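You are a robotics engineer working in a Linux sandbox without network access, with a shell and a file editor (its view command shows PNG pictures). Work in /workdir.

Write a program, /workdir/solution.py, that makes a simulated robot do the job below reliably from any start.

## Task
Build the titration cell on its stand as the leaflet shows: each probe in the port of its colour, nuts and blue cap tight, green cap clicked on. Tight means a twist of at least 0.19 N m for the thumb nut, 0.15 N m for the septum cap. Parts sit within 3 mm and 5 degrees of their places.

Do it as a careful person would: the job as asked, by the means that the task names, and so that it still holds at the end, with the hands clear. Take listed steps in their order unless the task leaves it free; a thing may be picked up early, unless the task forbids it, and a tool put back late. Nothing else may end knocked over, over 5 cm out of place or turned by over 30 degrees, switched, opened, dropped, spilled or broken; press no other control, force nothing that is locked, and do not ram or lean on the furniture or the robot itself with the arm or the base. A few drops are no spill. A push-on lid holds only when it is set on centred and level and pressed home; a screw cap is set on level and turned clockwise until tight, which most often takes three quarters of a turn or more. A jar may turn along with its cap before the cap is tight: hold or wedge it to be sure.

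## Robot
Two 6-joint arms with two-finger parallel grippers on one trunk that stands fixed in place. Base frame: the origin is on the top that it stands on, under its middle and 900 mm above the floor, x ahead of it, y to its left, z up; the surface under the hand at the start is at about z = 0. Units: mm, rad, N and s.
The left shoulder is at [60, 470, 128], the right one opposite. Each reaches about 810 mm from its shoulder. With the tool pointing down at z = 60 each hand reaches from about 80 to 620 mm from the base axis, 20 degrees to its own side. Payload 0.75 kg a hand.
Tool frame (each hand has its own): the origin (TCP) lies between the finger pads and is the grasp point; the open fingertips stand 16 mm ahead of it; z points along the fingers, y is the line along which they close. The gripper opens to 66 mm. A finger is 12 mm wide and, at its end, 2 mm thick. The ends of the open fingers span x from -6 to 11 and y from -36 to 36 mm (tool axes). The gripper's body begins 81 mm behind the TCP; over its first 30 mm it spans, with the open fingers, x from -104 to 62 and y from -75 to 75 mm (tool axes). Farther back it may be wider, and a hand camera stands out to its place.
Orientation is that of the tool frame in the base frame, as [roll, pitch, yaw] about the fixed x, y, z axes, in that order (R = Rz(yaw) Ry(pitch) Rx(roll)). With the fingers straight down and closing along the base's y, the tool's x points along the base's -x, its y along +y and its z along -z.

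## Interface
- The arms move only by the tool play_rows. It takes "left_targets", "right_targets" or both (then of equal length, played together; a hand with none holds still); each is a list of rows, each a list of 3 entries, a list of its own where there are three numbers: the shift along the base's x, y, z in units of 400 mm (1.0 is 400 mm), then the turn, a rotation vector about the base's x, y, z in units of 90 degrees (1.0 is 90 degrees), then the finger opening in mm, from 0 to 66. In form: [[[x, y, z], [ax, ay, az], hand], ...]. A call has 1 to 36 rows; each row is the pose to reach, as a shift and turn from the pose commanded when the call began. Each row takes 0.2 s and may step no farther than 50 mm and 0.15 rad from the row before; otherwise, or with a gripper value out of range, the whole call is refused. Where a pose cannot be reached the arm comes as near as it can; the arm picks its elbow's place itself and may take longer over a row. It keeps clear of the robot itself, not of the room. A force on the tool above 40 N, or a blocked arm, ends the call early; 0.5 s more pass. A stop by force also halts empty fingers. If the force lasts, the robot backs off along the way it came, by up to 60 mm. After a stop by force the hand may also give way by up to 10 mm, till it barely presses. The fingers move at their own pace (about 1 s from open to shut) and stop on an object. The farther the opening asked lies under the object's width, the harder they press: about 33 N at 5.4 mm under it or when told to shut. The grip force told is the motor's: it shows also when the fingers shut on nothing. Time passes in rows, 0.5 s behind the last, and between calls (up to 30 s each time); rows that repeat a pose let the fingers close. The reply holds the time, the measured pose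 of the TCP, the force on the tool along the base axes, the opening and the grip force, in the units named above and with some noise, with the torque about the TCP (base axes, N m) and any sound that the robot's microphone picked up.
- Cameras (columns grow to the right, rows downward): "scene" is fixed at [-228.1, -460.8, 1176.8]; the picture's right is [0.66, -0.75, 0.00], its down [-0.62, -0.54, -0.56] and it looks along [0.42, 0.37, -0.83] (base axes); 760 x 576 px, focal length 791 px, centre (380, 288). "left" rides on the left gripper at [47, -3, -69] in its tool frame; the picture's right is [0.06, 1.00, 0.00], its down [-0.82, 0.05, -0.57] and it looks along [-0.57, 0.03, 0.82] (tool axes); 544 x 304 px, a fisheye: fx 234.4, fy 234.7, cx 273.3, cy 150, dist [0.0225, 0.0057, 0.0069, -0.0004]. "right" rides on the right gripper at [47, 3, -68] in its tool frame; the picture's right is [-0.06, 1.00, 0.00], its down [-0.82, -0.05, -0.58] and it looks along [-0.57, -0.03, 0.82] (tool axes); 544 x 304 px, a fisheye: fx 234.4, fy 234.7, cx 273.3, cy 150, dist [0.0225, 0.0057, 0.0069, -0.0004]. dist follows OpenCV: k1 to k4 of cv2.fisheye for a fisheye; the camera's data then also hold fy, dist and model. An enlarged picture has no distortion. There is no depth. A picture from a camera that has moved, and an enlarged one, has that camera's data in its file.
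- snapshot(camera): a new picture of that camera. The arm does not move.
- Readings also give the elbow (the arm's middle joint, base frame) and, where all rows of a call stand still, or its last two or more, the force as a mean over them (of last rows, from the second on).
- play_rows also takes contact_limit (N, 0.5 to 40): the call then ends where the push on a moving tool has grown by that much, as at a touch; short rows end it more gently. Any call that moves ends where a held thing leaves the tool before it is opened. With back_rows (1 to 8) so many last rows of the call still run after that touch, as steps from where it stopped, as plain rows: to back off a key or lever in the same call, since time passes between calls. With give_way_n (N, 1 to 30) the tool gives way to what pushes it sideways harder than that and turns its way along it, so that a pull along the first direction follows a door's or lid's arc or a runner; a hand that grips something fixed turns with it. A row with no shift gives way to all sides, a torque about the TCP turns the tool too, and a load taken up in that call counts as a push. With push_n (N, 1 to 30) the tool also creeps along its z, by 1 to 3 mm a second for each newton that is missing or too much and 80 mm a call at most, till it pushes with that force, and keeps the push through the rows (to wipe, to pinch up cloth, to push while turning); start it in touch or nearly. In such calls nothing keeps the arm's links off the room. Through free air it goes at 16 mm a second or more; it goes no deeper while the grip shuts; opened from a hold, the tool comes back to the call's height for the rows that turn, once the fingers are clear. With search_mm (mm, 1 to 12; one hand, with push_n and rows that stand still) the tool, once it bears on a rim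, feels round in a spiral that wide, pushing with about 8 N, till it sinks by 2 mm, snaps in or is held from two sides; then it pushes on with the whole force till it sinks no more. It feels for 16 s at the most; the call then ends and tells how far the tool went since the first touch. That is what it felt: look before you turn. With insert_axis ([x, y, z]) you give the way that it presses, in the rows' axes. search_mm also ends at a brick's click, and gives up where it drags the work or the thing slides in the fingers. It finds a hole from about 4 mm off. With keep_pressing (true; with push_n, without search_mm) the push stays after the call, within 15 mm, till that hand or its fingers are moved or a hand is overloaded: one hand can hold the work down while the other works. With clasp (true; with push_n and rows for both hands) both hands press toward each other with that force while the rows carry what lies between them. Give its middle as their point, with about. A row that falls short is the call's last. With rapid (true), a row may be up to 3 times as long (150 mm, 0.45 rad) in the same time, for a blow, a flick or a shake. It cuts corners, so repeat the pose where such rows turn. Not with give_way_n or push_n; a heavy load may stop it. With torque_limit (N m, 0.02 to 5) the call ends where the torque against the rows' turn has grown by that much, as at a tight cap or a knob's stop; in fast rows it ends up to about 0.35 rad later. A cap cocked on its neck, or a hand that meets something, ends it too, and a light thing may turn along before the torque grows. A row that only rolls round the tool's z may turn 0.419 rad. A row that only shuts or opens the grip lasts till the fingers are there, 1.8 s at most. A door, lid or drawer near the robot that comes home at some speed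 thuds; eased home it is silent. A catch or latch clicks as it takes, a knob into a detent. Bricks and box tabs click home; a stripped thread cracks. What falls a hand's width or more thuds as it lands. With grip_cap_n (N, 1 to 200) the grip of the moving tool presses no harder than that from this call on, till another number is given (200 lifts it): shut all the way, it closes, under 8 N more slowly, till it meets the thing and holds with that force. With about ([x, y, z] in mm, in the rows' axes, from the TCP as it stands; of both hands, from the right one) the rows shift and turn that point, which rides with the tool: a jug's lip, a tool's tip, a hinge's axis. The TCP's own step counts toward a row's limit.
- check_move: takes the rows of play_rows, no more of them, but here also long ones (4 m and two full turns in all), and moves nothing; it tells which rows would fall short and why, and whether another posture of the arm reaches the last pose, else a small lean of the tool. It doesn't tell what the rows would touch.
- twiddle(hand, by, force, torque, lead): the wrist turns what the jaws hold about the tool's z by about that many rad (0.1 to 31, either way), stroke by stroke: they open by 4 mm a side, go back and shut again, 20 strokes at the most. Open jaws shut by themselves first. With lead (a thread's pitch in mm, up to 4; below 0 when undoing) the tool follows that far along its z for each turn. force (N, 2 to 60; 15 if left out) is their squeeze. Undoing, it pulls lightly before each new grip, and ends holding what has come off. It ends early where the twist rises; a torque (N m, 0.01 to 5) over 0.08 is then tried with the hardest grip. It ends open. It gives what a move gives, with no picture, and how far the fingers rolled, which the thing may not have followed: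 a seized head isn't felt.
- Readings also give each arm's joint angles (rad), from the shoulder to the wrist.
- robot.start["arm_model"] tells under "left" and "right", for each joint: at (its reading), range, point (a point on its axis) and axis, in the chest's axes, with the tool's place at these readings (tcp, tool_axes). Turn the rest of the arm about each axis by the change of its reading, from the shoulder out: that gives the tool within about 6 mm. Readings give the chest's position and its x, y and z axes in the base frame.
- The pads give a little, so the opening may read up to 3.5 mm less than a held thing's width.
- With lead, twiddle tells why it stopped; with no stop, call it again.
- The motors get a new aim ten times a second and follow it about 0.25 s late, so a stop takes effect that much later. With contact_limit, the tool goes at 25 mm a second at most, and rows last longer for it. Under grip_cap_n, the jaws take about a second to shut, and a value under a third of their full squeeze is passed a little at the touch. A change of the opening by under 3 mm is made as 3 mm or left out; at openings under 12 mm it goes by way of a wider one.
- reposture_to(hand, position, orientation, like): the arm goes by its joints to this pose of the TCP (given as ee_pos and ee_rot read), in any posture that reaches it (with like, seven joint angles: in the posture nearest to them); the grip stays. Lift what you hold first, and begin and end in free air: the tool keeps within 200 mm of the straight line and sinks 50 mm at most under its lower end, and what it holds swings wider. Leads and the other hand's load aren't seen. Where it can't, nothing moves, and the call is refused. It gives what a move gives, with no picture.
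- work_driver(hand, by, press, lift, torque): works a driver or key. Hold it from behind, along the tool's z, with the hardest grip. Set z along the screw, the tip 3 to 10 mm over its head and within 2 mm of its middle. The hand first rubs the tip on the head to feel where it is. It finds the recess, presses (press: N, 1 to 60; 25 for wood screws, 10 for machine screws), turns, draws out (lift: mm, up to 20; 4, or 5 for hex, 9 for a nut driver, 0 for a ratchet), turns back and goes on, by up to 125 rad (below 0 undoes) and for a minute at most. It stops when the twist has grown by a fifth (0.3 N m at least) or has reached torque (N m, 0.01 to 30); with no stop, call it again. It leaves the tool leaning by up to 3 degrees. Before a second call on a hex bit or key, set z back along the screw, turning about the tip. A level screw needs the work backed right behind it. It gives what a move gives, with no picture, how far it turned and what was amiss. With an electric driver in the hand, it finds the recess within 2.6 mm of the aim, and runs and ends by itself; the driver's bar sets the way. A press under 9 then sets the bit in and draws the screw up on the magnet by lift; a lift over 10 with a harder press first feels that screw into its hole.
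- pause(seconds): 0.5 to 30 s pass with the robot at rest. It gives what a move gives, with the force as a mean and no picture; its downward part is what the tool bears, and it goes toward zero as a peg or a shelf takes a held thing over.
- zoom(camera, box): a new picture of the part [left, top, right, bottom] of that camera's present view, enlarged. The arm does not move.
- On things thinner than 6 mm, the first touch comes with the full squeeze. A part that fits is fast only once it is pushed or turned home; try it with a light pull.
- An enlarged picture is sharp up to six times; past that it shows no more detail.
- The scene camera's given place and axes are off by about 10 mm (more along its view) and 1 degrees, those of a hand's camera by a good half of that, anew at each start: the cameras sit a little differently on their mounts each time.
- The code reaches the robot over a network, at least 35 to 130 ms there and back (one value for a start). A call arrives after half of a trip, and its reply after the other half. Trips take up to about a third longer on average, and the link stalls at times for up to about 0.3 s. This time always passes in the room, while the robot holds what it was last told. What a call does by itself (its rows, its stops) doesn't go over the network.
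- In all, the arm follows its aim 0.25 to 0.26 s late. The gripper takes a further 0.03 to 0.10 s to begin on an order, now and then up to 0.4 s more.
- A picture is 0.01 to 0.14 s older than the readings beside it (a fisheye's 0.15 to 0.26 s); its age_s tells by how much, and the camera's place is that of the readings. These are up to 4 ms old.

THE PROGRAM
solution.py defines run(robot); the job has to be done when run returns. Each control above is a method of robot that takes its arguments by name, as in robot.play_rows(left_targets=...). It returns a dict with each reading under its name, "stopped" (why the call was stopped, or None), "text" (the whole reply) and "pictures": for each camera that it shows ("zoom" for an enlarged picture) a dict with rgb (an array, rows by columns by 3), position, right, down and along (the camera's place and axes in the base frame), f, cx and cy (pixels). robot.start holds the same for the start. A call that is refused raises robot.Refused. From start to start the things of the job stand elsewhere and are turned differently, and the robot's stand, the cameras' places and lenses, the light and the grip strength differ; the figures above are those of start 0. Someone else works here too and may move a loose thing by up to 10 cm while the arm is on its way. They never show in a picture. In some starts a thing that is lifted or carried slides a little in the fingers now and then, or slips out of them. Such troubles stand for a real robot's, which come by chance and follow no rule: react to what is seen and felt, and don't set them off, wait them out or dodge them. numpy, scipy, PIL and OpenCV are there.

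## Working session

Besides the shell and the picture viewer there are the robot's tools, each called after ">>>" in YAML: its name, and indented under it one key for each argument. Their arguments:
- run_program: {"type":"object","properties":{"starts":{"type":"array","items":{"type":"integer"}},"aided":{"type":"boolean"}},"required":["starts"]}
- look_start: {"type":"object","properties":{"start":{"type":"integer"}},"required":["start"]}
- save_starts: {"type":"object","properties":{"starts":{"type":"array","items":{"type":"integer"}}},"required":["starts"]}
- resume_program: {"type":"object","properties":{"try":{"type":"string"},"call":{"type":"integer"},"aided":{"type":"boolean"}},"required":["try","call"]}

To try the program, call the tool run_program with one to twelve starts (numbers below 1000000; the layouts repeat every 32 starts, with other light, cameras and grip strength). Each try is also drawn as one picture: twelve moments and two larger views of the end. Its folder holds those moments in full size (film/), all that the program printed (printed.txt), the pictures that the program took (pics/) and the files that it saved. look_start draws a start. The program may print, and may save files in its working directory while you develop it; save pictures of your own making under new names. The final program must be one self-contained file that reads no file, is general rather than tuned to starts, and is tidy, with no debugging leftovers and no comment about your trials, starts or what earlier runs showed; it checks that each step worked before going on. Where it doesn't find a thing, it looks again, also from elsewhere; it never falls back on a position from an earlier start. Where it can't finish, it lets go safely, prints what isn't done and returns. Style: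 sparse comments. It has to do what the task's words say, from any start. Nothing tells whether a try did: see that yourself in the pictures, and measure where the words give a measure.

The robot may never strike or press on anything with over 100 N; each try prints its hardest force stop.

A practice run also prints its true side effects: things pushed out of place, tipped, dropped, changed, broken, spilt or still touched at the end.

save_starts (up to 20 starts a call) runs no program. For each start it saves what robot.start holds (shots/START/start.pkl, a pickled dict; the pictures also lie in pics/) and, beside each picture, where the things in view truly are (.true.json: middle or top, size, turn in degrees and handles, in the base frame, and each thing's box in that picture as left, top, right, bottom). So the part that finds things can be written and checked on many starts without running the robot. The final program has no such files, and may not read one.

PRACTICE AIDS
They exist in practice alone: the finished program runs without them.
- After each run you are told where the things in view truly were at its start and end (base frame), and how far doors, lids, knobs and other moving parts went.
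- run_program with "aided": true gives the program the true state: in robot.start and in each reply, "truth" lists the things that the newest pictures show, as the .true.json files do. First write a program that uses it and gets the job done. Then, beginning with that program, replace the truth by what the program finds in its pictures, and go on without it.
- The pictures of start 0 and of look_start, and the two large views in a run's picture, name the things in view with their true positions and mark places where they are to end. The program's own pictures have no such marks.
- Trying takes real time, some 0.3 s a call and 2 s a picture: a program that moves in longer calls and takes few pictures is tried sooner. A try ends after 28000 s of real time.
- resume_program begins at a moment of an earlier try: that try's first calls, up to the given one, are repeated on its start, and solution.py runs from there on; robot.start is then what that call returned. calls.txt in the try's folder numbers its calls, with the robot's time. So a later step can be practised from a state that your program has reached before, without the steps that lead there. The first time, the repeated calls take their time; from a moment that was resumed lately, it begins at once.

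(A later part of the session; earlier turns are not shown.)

View /workdir/tmp/m.png

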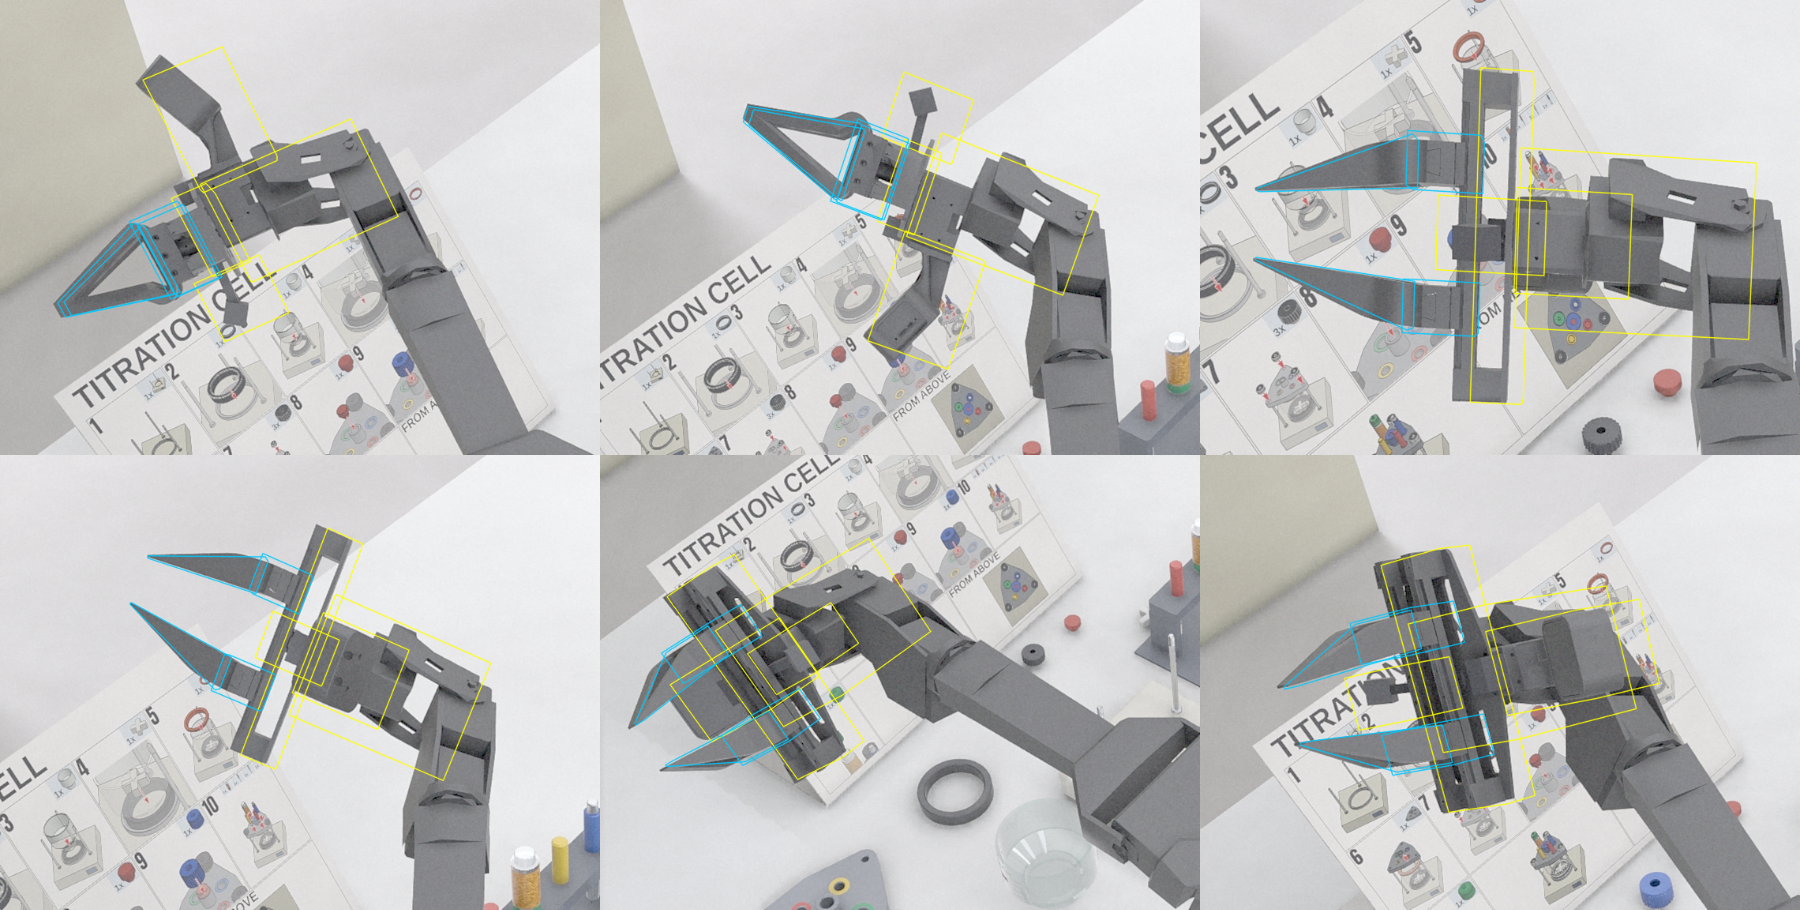

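```bash
cd /workdir; wc -l src/*; cat src/00_geom.py src/10_shapes.py src/15_parts.py
```

```text
   100 src/00_geom.py
   150 src/10_shapes.py
    79 src/15_parts.py
   168 src/20_vision.py
   124 src/25_robot.py
    89 src/30_belief.py
   339 src/35_world.py
   196 src/40_arm.py
   494 src/45_plan.py
   489 src/50_job.py
     8 src/90_run.py
  2236 total
"""Builds the titration cell. Units: mm, rad, N. A twist is (rotation, shift)."""
from collections import namedtuple
from contextlib import suppress
from dataclasses import dataclass, replace
from functools import cache
from itertools import islice, product, takewhile

import cv2
import numpy as np
from scipy.spatial import ConvexHull
from scipy.spatial.transform import Rotation

cv2.setNumThreads(1)
DEG = np.pi / 180
EX, EY, EZ = np.eye(3)
norm = np.linalg.norm


class Trouble(Exception):
    """A step did not work."""


# ---------------------------------------------------------------- geometry

def unit(v):
    return v / np.maximum(norm(v, axis=-1, keepdims=True), 1e-12)


def dot(a, b):
    return (a * b).sum(-1)


def cross(a, b):
    return a[..., [1, 2, 0]] * b[..., [2, 0, 1]] - a[..., [2, 0, 1]] * b[..., [1, 2, 0]]


def wrap(angle):
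    return (angle + np.pi) % (2 * np.pi) - np.pi


def polar(radius, angle, z=0.0):
    return np.array([radius * np.cos(angle), radius * np.sin(angle), z])


def pose(shift=(0, 0, 0), turn=None):
    T = np.eye(4)
    T[:3, 3] = shift
    if turn is not None:
        T[:3, :3] = cv2.Rodrigues(np.asarray(turn, float))[0]
    return T


def rot(turn):
    return pose(turn=turn)


def exp(twist):
    return pose(twist[3:], twist[:3])


def log(T):
    return np.concatenate([Rotation.from_matrix(T[:3, :3]).as_rotvec(), T[:3, 3]])


def inv(T):
    out = np.eye(4)
    out[:3, :3] = T[:3, :3].T
    out[:3, 3] = -T[:3, 3] @ T[:3, :3]
    return out


def carry(T, points):
    return np.asarray(points) @ T[:3, :3].T + T[:3, 3]


def adjoint(T):
    x, y, z = T[:3, 3]
    out = np.zeros((6, 6))
    out[:3, :3] = out[3:, 3:] = T[:3, :3]
    out[3:, :3] = np.array([[0, -z, y], [z, 0, -x], [-y, x, 0]]) @ T[:3, :3]
    return out


def angle_between(a, b):
    return np.arccos(np.clip(unit(a) @ unit(b), -1, 1))


def swing(a, b):
    """The shortest turn that takes direction a to direction b."""
    return unit(cross(a, b)) * angle_between(a, b)


def yaw_of(T):
    return np.arctan2(T[1, 0], T[0, 0])


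def thin(count, most):
    return np.linspace(0, count - 1, min(count, most)).round().astype(int)


# ---------------------------------------------------------------- shapes

def tint(r, g, b, enough):
    """Colour step from outside to inside of an edge, scaled so that 1 is a clear edge."""
    return np.array([r, g, b]) / enough


RED, ORANGE = tint(1, -.5, -.5, .09), tint(1, -.2, -.8, .09)
YELLOW, GREEN = tint(.55, .45, -1, .09), tint(-.8, 1, -.2, .06)
BLUE, BEIGE = tint(-.7, -.3, 1, .07), tint(.55, .45, -1, .016)
BLACK, GREY = tint(-1, -1, -1, .27), tint(-1, -1, -1, .15)
STEEL, SLATE = tint(-1, -.9, -.5, .1), tint(-1, -.8, .6, .06)
WHITE, GLASS = tint(1, 1, 1, .07), tint(-1, .85, 0, .02)


def circle(radius, z, at=(0, 0), n=48):
    a = np.arange(n) * 2 * np.pi / n
    return np.c_[at[0] + radius * np.cos(a), at[1] + radius * np.sin(a), np.full(n, float(z))]


def rim(radius, z, colour, at=(0, 0), out=(1, 0), faces=((0, 1), (0, -1))):
    """Edge samples of a circle, by default a painted one. Directions are (outward, upward)."""
    n = int(np.clip(radius * 3, 16, 96))
    radial = circle(1, 0, n=n)
    out, n1, n2 = (unit(radial * r + EZ * up) for r, up in (out, *faces))
    return np.stack([circle(radius, z, at, n), cross(EZ, radial) * 8 * radius / n, out, n1, n2,
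                     np.tile(colour, (n, 1))], 1)


class Solid:
    """A convex body, perhaps with a bore. Each edge sample holds its point, its stretch of
    the edge, the outward direction, the normals of its two faces and its colour step."""

    def __init__(self, corners, colour=None, rough=None, bore=0, lip=(0, 0), at=(0, 0)):
        self.corners = np.array(corners if rough is None else rough, float)
        self.colour, self.bore, self.at = colour, bore, np.array(at)
        self.hull = ConvexHull(self.corners)
        self.planes = np.unique(self.hull.equations.round(5), axis=0)
        self.low, self.high = self.corners.min(0), self.corners.max(0)
        self.middle = (self.low + self.high) / 2
        self.radius = norm(self.corners - self.middle, axis=1).max()
        self.edges = np.zeros((0, 6, 3))
        if colour is not None:
            self.edges = np.concatenate([self.sample_edges(ConvexHull(corners)), *self.lips(lip)])

    def sample_edges(self, hull):
        face = np.repeat(np.arange(len(hull.simplices)), 3)
        side = np.tile(np.arange(3), len(hull.simplices))
        other = hull.neighbors[face, side]
        n1, n2 = hull.equations[face, :3], hull.equations[other, :3]
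        a, b = (hull.points[hull.simplices[face, (side + k) % 3]] for k in (1, 2))
        rows = np.flatnonzero((face < other) & (dot(n1, n2) < 1 - 1e-6))
        count = np.ceil(norm(b - a, axis=1)[rows] / np.clip(self.radius / 16, 1.2, 12))
        share = np.concatenate([(np.arange(c) + .5) / c for c in count])[:, None]
        i = np.repeat(rows, count.astype(int))
        stretch = (b - a)[i] / np.repeat(count, count.astype(int))[:, None]
        return np.stack([a[i] + share * (b - a)[i], stretch, unit(n1 + n2)[i],
                         n1[i], n2[i], np.tile(self.colour, (len(i), 1))], 1)

    def lips(self, bevels):
        """The edges of the bore's bevels at its lower and upper end."""
        return [rim(self.bore + wider, z, self.colour, self.at, np.add(*faces), faces)
                for end, up, bevel in zip((self.low[2], self.high[2]), (-1, 1), bevels) if self.bore
                for wider, z, *faces in ((0, end - up * bevel, (-1, 0), (-1, up)),
                                         (bevel, end, (-1, up), (0, up)))]

    def hides(self, points, eye, grow, behind=False):
        """Which lines from the points to the eye pass through the body."""
        ray = eye - points
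        depth = points @ self.planes[:, :3].T + self.planes[:, 3] - grow
        rate = ray @ self.planes[:, :3].T
        t = -depth / np.where(abs(rate) < 1e-9, 1e-9, rate)
        enter = np.maximum(np.where(rate < 0, t, -9).max(1), np.where(behind, -9, 0))
        leave = np.minimum(np.where(rate >= 0, t, 9).min(1), 1)
        hit = enter < leave
        if self.bore:
            ends = [norm(points[:, :2] + ray[:, :2] * t[:, None] - self.at, axis=1)
                    for t in (enter, leave)]
            hit &= np.maximum(*ends) > self.bore - grow + (grow < 0) * .6
        return hit

    def distance(self, points):
        """How far the points lie outside the body (at least), below zero inside it."""
        out = (points @ self.planes[:, :3].T + self.planes[:, 3]).max(1)
        return np.maximum(out, self.bore - norm(points[:, :2] - self.at, axis=1)) if self.bore else out

    def surface(self, step):
        out = []
        for a, b, c in self.corners[self.hull.simplices]:
            n = int(max(norm(a - b), norm(b - c), norm(c - a)) / step * 1.5) + 1
            i, j = np.nonzero(np.add.outer(np.arange(n + 1), np.arange(n + 1)) <= n)
            out.append(a + np.outer(i / n, b - a) + np.outer(j / n, c - a))
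        out = np.vstack([self.corners, *out])
        if self.bore:
            out = out[norm(out[:, :2] - self.at, axis=1) > self.bore]
        return out[np.unique((out / step).round(), axis=0, return_index=True)[1]]


def lathe(profile, colour=None, at=(0, 0), **more):
    fine, rough = (np.vstack([circle(r, z, at, n) for r, z in profile])
                   for n in (48, 24 if profile[0][0] > 20 else 12))
    return Solid(fine, colour, rough, at=at, **more)


def drum(radius, z0, z1, bevel, colour=None, **more):
    return lathe([(radius - bevel, z0), (radius, z0 + bevel), (radius, z1 - bevel),
                  (radius - bevel, z1)], colour, **more)


def block(xs, ys, zs, colour=None, bevel=0.0, place=np.eye(4)):
    corners = np.array(list(product(xs, ys, zs)), float)
    inward = np.sign(corners.mean(0) - corners) * bevel
    return Solid(carry(place, np.vstack([corners + inward * (1 - e) for e in np.eye(3)])), colour)


class Shape:
    """Solids and painted edges. turn is the angle after which it looks alike (0: round)."""

    def __init__(self, solids, marks=(), turn=0.0, trim=None):
        self.solids, self.turn = solids, turn
        self.edges = np.concatenate([s.edges for s in solids] + list(marks))
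        if trim:
            self.edges = self.edges[trim(self.edges[:, 0])]
        self.corners = np.vstack([s.corners for s in solids])
        self.middle = (self.corners.min(0) + self.corners.max(0)) / 2
        self.radius = norm(self.corners - self.middle, axis=1).max()
        self.width, self.height = 2 * self.corners[:, 0].max(), self.corners[:, 2].max()

    @cache
    def surface(self, step):
        return np.vstack([solid.surface(step) for solid in self.solids])

    def distance(self, points):
        return np.min([solid.distance(points) for solid in self.solids], axis=0)

    def outline(self, eye, most):
        """Visible edge points, the normals of their planes of sight, their colour steps."""
        point, along, out, n1, n2, colour = self.edges.transpose(1, 0, 2)
        sight = unit(eye - point)
        keep = np.flatnonzero(dot(n1, sight) * dot(n2, sight) < 0)
        length = np.cumsum(norm(cross(along[keep], sight[keep]), axis=1))
        keep = keep[np.unique(np.searchsorted(length, np.linspace(0, length[-1:].sum(), most)[1:-1]))] \
            if len(keep) else keep
        for solid in self.solids:
            alike = (colour[keep] == solid.colour).all(1) & (dot(n1[keep], n2[keep]) > -.99)
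            keep = keep[~solid.hides(point[keep], eye, -.35, alike)]
        normal = unit(cross(along[keep], sight[keep]))
        return point[keep], normal * np.sign(dot(normal, out[keep]))[:, None], colour[keep]


# ---------------------------------------------------------------- the parts

DECK, HEAD_HEIGHT, ROD_TOP, PLATE, RACK_TOP = 36.0, 125.0, 153.0, 14.4, 74.5
RODS = [polar(66, a * DEG)[:2] for a in (90, 210, 330)]
PORTS = {name: polar(30, a * DEG)[:2] for name, a in
         (("electrode", 45), ("drying tube", 135), ("dosing tip", 225), ("drain tube", 315))}
SLOTS = {"drain tube": (-75, 80, 8), "drying tube": (-25, 80, 61),
         "dosing tip": (25, 80, 8), "electrode": (75, 80, 8)}
TWINS = {"dosing tip": "drain tube", "drain tube": "dosing tip"}


def stand_shape():
    solids = [block((-80, 80), (-85, 85), (0, DECK), BEIGE, 3.8),
              lathe([(46.2, DECK), (46.2, DECK + 6)], SLATE, bore=39.2, lip=(0, 2))]
    solids += [lathe([(3, DECK), (3, ROD_TOP - 2), (1.8, ROD_TOP)], STEEL, at) for at in RODS]
    return Shape(solids, turn=2 * np.pi)


def head_shape():
    plan = np.array([carry(rot(a * DEG * EZ), [x, y, 0])[:2] for a in (0, 120, 240)
                     for x, y in ((3.2, 77.6), (-3.2, 77.6), (8.6, 74.4), (-8.6, 74.4), (0, -53))])
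    plate = Solid([(x, y, z) for x, y in plan for z in (0, PLATE)], GREY)
    marks = []
    for at, colour, inner in zip(PORTS.values(), (BLUE, GREEN, YELLOW, RED), (7.5, 8.5, 6, 6)):
        marks += [rim(inner + 4, PLATE, colour, at), rim(inner, PLATE, colour, at, (-1, 0))]
    return Shape([plate, drum(10.5, PLATE - 1, 32, .8)], marks, 2 * np.pi)


def rack_shape():
    legs = [block((x - 3.8, x + 3.8), (60.3, 99.7), (3, 60), GREY) for x in (-101, 101)]
    return Shape([block((-125, 125), (-110, 110), (0, 3), GREY),
                  block((-104.8, 104.8), (60.3, 99.7), (59, RACK_TOP), GREY, 1), *legs], turn=2 * np.pi)


def glass_shape(colour):
    return Shape([lathe([(29.2, 19), (47.2, 40), (47.2, 81.3)], colour),
                  lathe([(29.2, 0), (29.2, 19)], colour)])


def bars(length, width, zs, colour, bevel):
    return [block((-length, length), (-width, width), zs, colour, bevel, rot(EZ * yaw)) for yaw in (0, np.pi / 2)]


def tube_probe(colour):
    return Shape([lathe([(7.05, 66), (7.05, 108.5), (5.55, 110)], colour), drum(2, 0, 66, .5)])


def drying_tube_shape():
    solids = [lathe([(12.1, 16.2), (12.1, 26.7)], GREEN), lathe([(12.1, 26.7), (12.1, 67)], ORANGE),
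              drum(12, 66.8, 71, .1), drum(8.7, 71, 80, .5), drum(6.5, 0, 16, .5)]
    return Shape(solids, [rim(12.1, z, colour, out=(0, 1), faces=((1, 0), (-1, 0)))
                          for z, colour in ((26.7, GREEN), (66.9, ORANGE))])


SHAPES = {
    "stand": stand_shape(),
    "rack": rack_shape(),
    "head": head_shape(),
    "seal ring": Shape([drum(50, 7, 12, .6, ORANGE, bore=39), drum(42.6, 0, 7, .6, ORANGE, bore=39)]),
    "centring ring": Shape([drum(38.8, 0, 16, 1, BLACK, bore=30.65, lip=(1.45, 1.45))]),
    "glass": glass_shape(GLASS),
    "blue cap": Shape([drum(15.65, 0, 21.2, 1, BLUE)], [rim(5.4, 21.2, BLACK)]),
    "green cap": Shape([lathe([(12, 0), (12.4, .5), (12.4, 13.3), (10.6, 15.1)], GREEN),
                        drum(3, 15, 19, .8, GREEN)]),
    "septum": Shape([drum(9.7, 6.1, 14, .7, RED), drum(6.1, 0, 6.1, 1.1, RED)]),
    "nut": Shape([drum(13.2, 6, 17, .85, BLACK), drum(7, 0, 6, .3)], [rim(3.3, 17, BLACK)]),
    "cross": Shape(bars(18.3, 4.3, (9.5, 11.5), WHITE, .9) + bars(19, 5, (0, 9), None, 1), turn=np.pi / 2),
    "drain tube": tube_probe(RED),
    "dosing tip": tube_probe(YELLOW),
    "electrode": Shape([lathe([(8, 66), (8, 107), (6.9, 108.1)], BLUE), drum(4.8, 108, 118, .8),
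                        drum(5, 0, 66, .5)]),
    "drying tube": drying_tube_shape(),
}
# What a hand's camera sees of the cross on the table, of the cross in the glass, and of the glass.
CROSS_NEAR = Shape(bars(19, 5, (0, 12), WHITE, 2.8))
CROSS_TOP = Shape(bars(17.6, 3.6, (10.5, 11), WHITE, .2), trim=lambda p: abs(p[:, :2]).max(1) > 4.4)
GLASS_RIM = Shape([drum(5, 0, 1, .1)], [rim(47.2, 81.3, GLASS * 1.5)])
```

```bash
cd /workdir; cat src/25_robot.py src/40_arm.py
```

```text
# ---------------------------------------------------------------- the robot's build

SIDES = {"left": 1, "right": -1}
SIGNS = {"left": np.array([-1, 1, 1, -1, 1, -1]), "right": np.ones(6)}
AXES = np.array([EZ, EY, EY, EZ, EY, EZ])
LINKS = np.array([(0, 0, 0), (0, 0, 0), (59.55, 0, 300), (0, 0, 200), (0, 0, 100), (0, 0, 199.8)])
# The joints' range for the left arm. The robot's body limits the waist; a straight wrist is singular.
LOWEST = np.array([-1.335, -1.7, .5, -2.5, .2, -2.95])
HIGHEST = np.array([1.13, 1.19, 3.0, 2.5, 2.1, 2.95])
SPARE = np.array([.025, .1, .1, .1, .14, .15])
DOWN = np.diag([-1.0, 1, -1, 1])
TIP = 16.0


def shoulder(side):
    return np.array([60.0, 470.0 * SIDES[side], 128.0])


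def chain(side, q):
    frames, T = [], pose(shoulder(side))
    for link, axis, angle in zip(LINKS, AXES, q):
        T = T @ pose(link, axis * angle)
        frames.append(T)
    return np.array(frames)


def joint_twists(frames, about=np.zeros(3)):
    axes = (frames[:, :3, :3] @ AXES[:, :, None])[..., 0]
    return np.vstack([axes.T, cross(axes, about - frames[:, :3, 3]).T])


def gravity_load(frames):
    """The torque (N m) that the arm's own weight puts on each joint."""
    load = np.zeros(6)
    for link, at, newtons in ((1, (20, 0, 200), 8), (2, (0, 0, 150), 6), (5, (-8, 0, -130), 9)):
        load[:link + 1] -= joint_twists(frames, carry(frames[link], at))[5, :link + 1] * newtons / 1000
    return load


def solve_joints(side, T):
    """Joint angles with the elbow up, or None out of reach."""
    x, y, z = carry(T, [0, 0, -LINKS[5, 2]]) - shoulder(side)
    upper, fore, crook = norm(LINKS[2]), 300.0, np.arctan2(LINKS[2, 0], LINKS[2, 2])
    bend = (x * x + y * y + z * z - upper ** 2 - fore ** 2) / (2 * upper * fore)
    if abs(bend) >= 1:
        return None
    bend, waist = np.arccos(bend), np.arctan2(y, x)
    lean = np.arctan2(np.hypot(x, y), z) - np.arctan2(fore * np.sin(bend), upper + fore * np.cos(bend))
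    R = (rot(EZ * waist) @ rot(EY * (lean + bend)))[:3, :3].T @ T[:3, :3]
    twist, pitch = np.arctan2(R[1, 2], R[0, 2]), np.arccos(np.clip(R[2, 2], -1, 1))
    roll = yaw_of((rot(EZ * twist) @ rot(EY * pitch))[:3, :3].T @ R)
    return np.array([waist, lean - crook, bend + crook, twist, pitch, roll])


def pose_miss(T, goal):
    """Turn and shift from T to goal, in the base's axes."""
    return np.concatenate([log(goal @ inv(T))[:3], goal[:3, 3] - T[:3, 3]])


def follow(side, q, goal, part=np.eye(4), any_yaw=False):
    """Joint angles near q that bring part, a pose in the tool frame, to goal."""
    scale = np.array([200, 200, 0 if any_yaw else 200, 1, 1, 1])
    for _ in range(3):
        frames = chain(side, q)
        T = frames[-1] @ part
        miss = pose_miss(T, goal)
        if any_yaw:
            miss[:3] = swing(T[:3, 2], goal[:3, 2])
        J = joint_twists(frames, T[:3, 3]) * scale[:, None]
        q = q + np.linalg.solve(J.T @ J + np.eye(6) * 9, J.T @ (miss * scale))
    return q


def reach(side, place):
    return norm((place - shoulder(side))[..., :2], axis=-1)


def joint_travel(a, b):
    """About how far (mm) any part of the arm goes between two postures."""
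    turn = b - a
    return norm(turn * (550, 450, 330, 200, 150, 110))


def posture(side, radius, bearing, z, tilt=0.0, roll=0.0):
    """Joint angles for a tool that leans outward from the shoulder by tilt."""
    place = shoulder(side) * (1, 1, 0) + polar(radius, bearing, z)
    return solve_joints(side, pose(place, EZ * bearing) @ rot(-EY * tilt) @ DOWN @ rot(EZ * roll))


def finger(width, side, back=-30):
    """A finger from its tip back to z = back."""
    tip = np.array([(x, y, TIP) for x in (-1.5, 8.6) for y in (-.12, 1.08)])
    root = np.array([(x, y, -30) for x in (-18.2, 18.4) for y in (4.6, 19.8)])
    corners = np.vstack([tip, tip + (root - tip) * (TIP - back) / (TIP + 30)])
    return (corners + EY * width / 2) * (1, side, 1)


def fingertips(width):
    return Shape([Solid(finger(width, side), BLACK) for side in (1, -1)], trim=lambda p: p[:, 2] > -22)


@cache
def finger_shapes(width):
    roots = [block((-28, 25), side * (width / 2 + np.array([6, 30])), (-82, -50)) for side in (1, -1)]
    return Shape([Solid(finger(width, side, -52)) for side in (1, -1)] + roots)


def strut(a, b, radius):
    a, b = np.array(a, float), np.array(b, float)
    ends = np.vstack([circle(radius, z, n=8) for z in (0, norm(b - a))])
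    return Solid(carry(pose(a, swing(EZ, b - a)), ends))


HAND = Shape([block((-29, 23), (-75, 75), (-104, -81)), block((-32, 36), (-40, 40), (-205, -100)),
              block((-104, -30), (-25, 25), (-152, -98)), block((22, 64), (-16, 16), (-112, -66))])
FOREARM = Shape([block((-28, 28), (-48, 48), (-30, 70)), block((-25, 25), (-34, 34), (70, 315))])
UPPER_ARM = Shape([block((-30, 30), (-55, 55), (-25, 60)), block((-20, 20), (-25, 25), (60, 270)),
                   block((-20, 85), (-42, 42), (270, 325))])
FOOT = Shape([lathe([(112, 0), (112, 22), (72, 45), (66, 180)], at=(8, 0)),
              block((-205, -60), (-48, 48), (0, 45))])
MAST = Shape([drum(48, 0, 75, 1, at=(8, 0)), strut((8, 0, 60), (-153, 5, 568), 26),
              strut((-153, 5, 568), (-105, 10, 690), 45), block((-160, -40), (-85, 95), (650, 740))])


# ---------------------------------------------------------------- moving an arm

class Stopped(Trouble):
    """The robot ended a move early."""


def along(start, miss, share):
    return pose(start[:3, 3] + miss[3:] * share, miss[:3] * share) @ rot(log(start)[:3])


class Arm:
    """Moves a limb. Its joints are soft and stick, so each is led by its slack in the way it goes."""
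    SLACK = np.array([2.2, 3, 7, 1.7, 3.2, 1.6]) / 1000
    SLACK_PER_LOAD = np.array([0, 1.35, 0, 0, 0, 0]) / 1000
    SAG = np.array([0, -2.8, -2, 0, -5, 0]) / 1000
    STIFFNESS = np.array([43, 300, 250, 10, 40, 10])

    def __init__(self, robot, limb):
        self.robot, self.limb, self.side = robot, limb, limb.side
        self.opening, self.held, self.held_width, self.exit = 66.0, None, 0.0, None
        self.take(robot.start)
        self.rebase()

    def take(self, reply):
        side = self.side
        turn = Rotation.from_euler("xyz", reply[side + "_ee_rot"]).as_rotvec()
        q = np.array(reply[side + "_joint angles"])[[0, 1, 3, 4, 5, 6]] * SIGNS[side]
        self.limb.read(follow(side, q, pose(reply[side + "_ee_pos"], turn)))
        self.limb.age()
        self.limb.width, self.reply = reply[side + "_width"], reply

    def lead(self, q, way=0.0):
        load = gravity_load(chain(self.side, q))
        return q + self.SAG * load + way * (self.SLACK + self.SLACK_PER_LOAD * abs(load))

    def rebase(self):
        """Guesses the commanded pose, from which rows count; the next moves correct the guess."""
        self.aim, self.doubt = chain(self.side, self.lead(self.limb.q))[-1], 20.0

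    def play(self, aims, **limits):
        """Commands joint angles, one set per row, or more rows where the steps are too long.
        Returns whether all rows were within reach."""
        poses = [self.aim]
        for T in (chain(self.side, q)[-1] for q in aims):
            start, miss = poses[-1], pose_miss(poses[-1], T)
            count = int(max(norm(miss[:3]) / .125, norm(miss[3:]) / 48)) + 1
            poses += [along(start, miss, (k + 1) / count) for k in range(count)]
        reached = True
        while len(poses) > 1:
            steps = (pose_miss(self.aim, T) for T in poses[1:37])
            steps = list(takewhile(lambda step: norm(step[:3]) < 1.8, steps))
            poses = poses[len(steps):]
            reached &= self.send(steps, **limits)
            if self.reply["stopped"]:
                raise Stopped(self.reply["stopped"])
        return reached

    def send(self, steps, **limits):
        """Plays turns and shifts from the commanded pose. Returns whether they ran to their end."""
        rows = [[(step[3:] / 400).tolist(), (step[:3] / (np.pi / 2)).tolist(), float(self.opening)] for step in steps]
        self.take(self.robot.play_rows(**{self.side + "_targets": rows}, **limits))
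        self.aim = along(self.aim, steps[-1], 1)
        ended = self.reply["stopped"] or "out of reach" in self.reply["text"] or "push_n" in limits
        if ended:
            self.rebase()
        if self.held and "snap" in self.reply.get("heard", ""):
            self.held.snapped = True
        if self.held and (self.limb.width < .5 * self.held_width or "left the tool" in self.reply["text"]):
            thing, self.held, thing.known = self.held, None, False
            thing.attach(GROUND)
            raise Trouble(f"the {thing.kind} has slipped out of the fingers")
        return not ended

    def move(self, path, force=np.zeros(3), touch=False, **limits):
        """Goes through true joint angles, one set per row, and brings a force to bear over the first rows."""
        start = anchor = self.limb.q
        aims, zone = [], .0012
        for row, q in enumerate(map(self.limb.as_read, path), 1):
            anchor, frames = np.clip(anchor, q - zone, q + zone), chain(self.side, q)
            strain = force @ joint_twists(frames, frames[-1, :3, 3])[3:] / 1000 / self.STIFFNESS
            aims.append(self.lead(q, (q - anchor) / zone) + strain * min(1, row / (norm(force) // 4 + 1)))
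        reached = self.play(aims + aims[-1:] * (3 if abs(q - start)[3] > .02 else 1), **limits)
        if reached and not (force.any() or touch):
            self.doubt += .06 + min(joint_travel(start, q) / 400, 1)
            gain = self.doubt / (self.doubt + 1)
            late = np.where(abs(q - anchor) > .9 * zone, q - self.limb.q, 0).clip(-.08, .08)
            miss = pose_miss(chain(self.side, q)[-1], chain(self.side, q - late)[-1])
            self.aim, self.doubt = along(self.aim, miss, gain), gain

    def go(self, *waypoints):
        """Moves by the joints, easing off at each waypoint."""
        path = [self.limb.angles]
        for q in waypoints:
            shares = np.linspace(0, np.pi, int(joint_travel(path[-1], q) / 32) + 3)[1:]
            path += list(path[-1] + np.outer((1 - np.cos(shares)) / 2, q - path[-1]))
        self.move(path[1:])
        if joint_travel(self.limb.angles, path[-1]) > 70:
            raise Stopped("the arm fell short")

    def steer(self, part, *goals, any_yaw=True, step=10.0, **more):
        """Brings part, a pose in the tool frame, to each goal in a straight line."""
        part, path = self.limb.tool.local @ part, [self.limb.angles]
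        for goal in goals:
            start = chain(self.side, path[-1])[-1] @ part
            miss = pose_miss(start, goal)
            if any_yaw:
                miss[:3] = swing(start[:3, 2], goal[:3, 2])
            count = int(max(norm(miss[3:]) / step, norm(miss[:3]) / .05)) + 2
            for share in np.sin(np.arange(1, count + 1) / count * np.pi / 2):
                path.append(follow(self.side, path[-1], along(start, miss, share), part, any_yaw))
        self.move(path[1:], **more)

    def shift(self, by, **more):
        self.steer(np.eye(4), pose(by) @ self.limb.tool.T, any_yaw=False, **more)

    def withdraw(self):
        """Leaves a narrow place in the direction, and as far as the point, noted on the way in."""
        if self.exit:
            way, point = self.exit
            self.shift(way * max(way @ (point - self.limb.tool.T[:3, 3]), 0), step=14)
            self.exit = None

    def set_opening(self, opening):
        self.opening = opening
        self.send(np.zeros((1, 6)))

    def pinch(self, hold):
        """Shuts the fingers and tells whether they hold something of the right width; else they open again."""
        self.set_opening(0)
        if max(hold.width - 4.5, 1) < self.limb.width < hold.width + 2.5:
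            return True
        self.set_opening(hold.opening)
        return False

    def relax(self):
        self.play([self.lead(self.limb.q)] * 2)

    def press(self, start, newtons):
        """Presses straight down from the joint angles start."""
        with suppress(Stopped):
            q = follow(self.side, start, pose(-EZ) @ chain(self.side, start)[-1])
            self.move([q] * int(newtons // 4 + 2), -EZ * newtons)

    def haul(self, goal):
        """Draws a load to a pose of the tool, harder while it lags. So that it hardly creeps out of the pads,
        the tool goes slowly and lifts a little."""
        start, path = self.limb.tool.T, [self.limb.angles]
        miss = pose_miss(start, goal)
        for share in np.linspace(0, 1, int(norm(miss[3:]) / 4) + 2):
            path.append(follow(self.side, path[-1], along(start, miss, share), self.limb.tool.local))
        way = unit(miss[3:])
        for newtons in (6, 9, 12):
            self.move(path, way * newtons + EZ * 7)
            if pose_miss(self.limb.tool.T, goal)[3:] @ way < 8:
                return
            path = path[-1:] * 6

    def feel_for_hole(self, newtons):
        self.send(np.zeros((2, 6)), push_n=newtons, search_mm=5, insert_axis=[0, 0, -1])

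    def roll(self, by, pace, sink=0.0, **limits):
        """Lowers the hand by sink and turns the wrist."""
        shares = np.linspace(0 if sink else 1 / (int(abs(by) / pace) + 1), 1, int(abs(by) / pace) + 1 + (sink > 0))
        return self.send([np.r_[self.aim[:3, 2] * by * share, 0, 0, -sink] for share in shares], **limits)

    def screw(self, hold, thread, angle, easy):
        """Turns what stands between the open fingers clockwise, stroke by stroke, by angle or till it is tight.
        Over the angle easy it is sure to run freely. Returns how far it went and whether it is tight."""
        went, tight = 0.0, False
        while went < angle - .2 and not tight:
            self.roll(max(-2.7, min(self.limb.q[5], 2.6 - (angle - went))) - self.limb.q[5], .4)
            if not self.pinch(hold):
                raise Trouble("the fingers found nothing to turn")
            start, end = self.limb.q[5], min(2.6, self.limb.q[5] + angle - went)
            while self.limb.q[5] < end - .15 and not tight:
                free = min(easy - went + start, end) - self.limb.q[5]
                by, pace = (free, .38) if free > .8 else (min(end - self.limb.q[5], 2.7), .08)
                if not self.roll(by, pace, by * thread.pitch / (2 * np.pi), torque_limit=.15):
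                    tight = self.tighten(thread.torque)
            went += self.limb.q[5] - start
            self.set_opening(hold.width + 9)
        return went, tight

    def tighten(self, torque):
        """Turns on in small steps while the twist is building up. Returns whether it has reached torque,
        or stays near it where the pads slide."""
        twists = []
        while self.limb.q[5] < 2.85 and len(twists) < 30:
            self.roll(.1 if twists[1:] and twists[-1] < torque - .07 else .05, .03)
            twists.append(self.reply[self.side + "_moment"][2])
            if any(len(twists) >= count and np.mean(twists[-count:]) > share * torque
                   for count, share in ((1, 1.3), (3, 1), (8, .82))):
                return True
            if len(twists) > 2 and max(twists[-2:]) < .09:
                break
        return False
```

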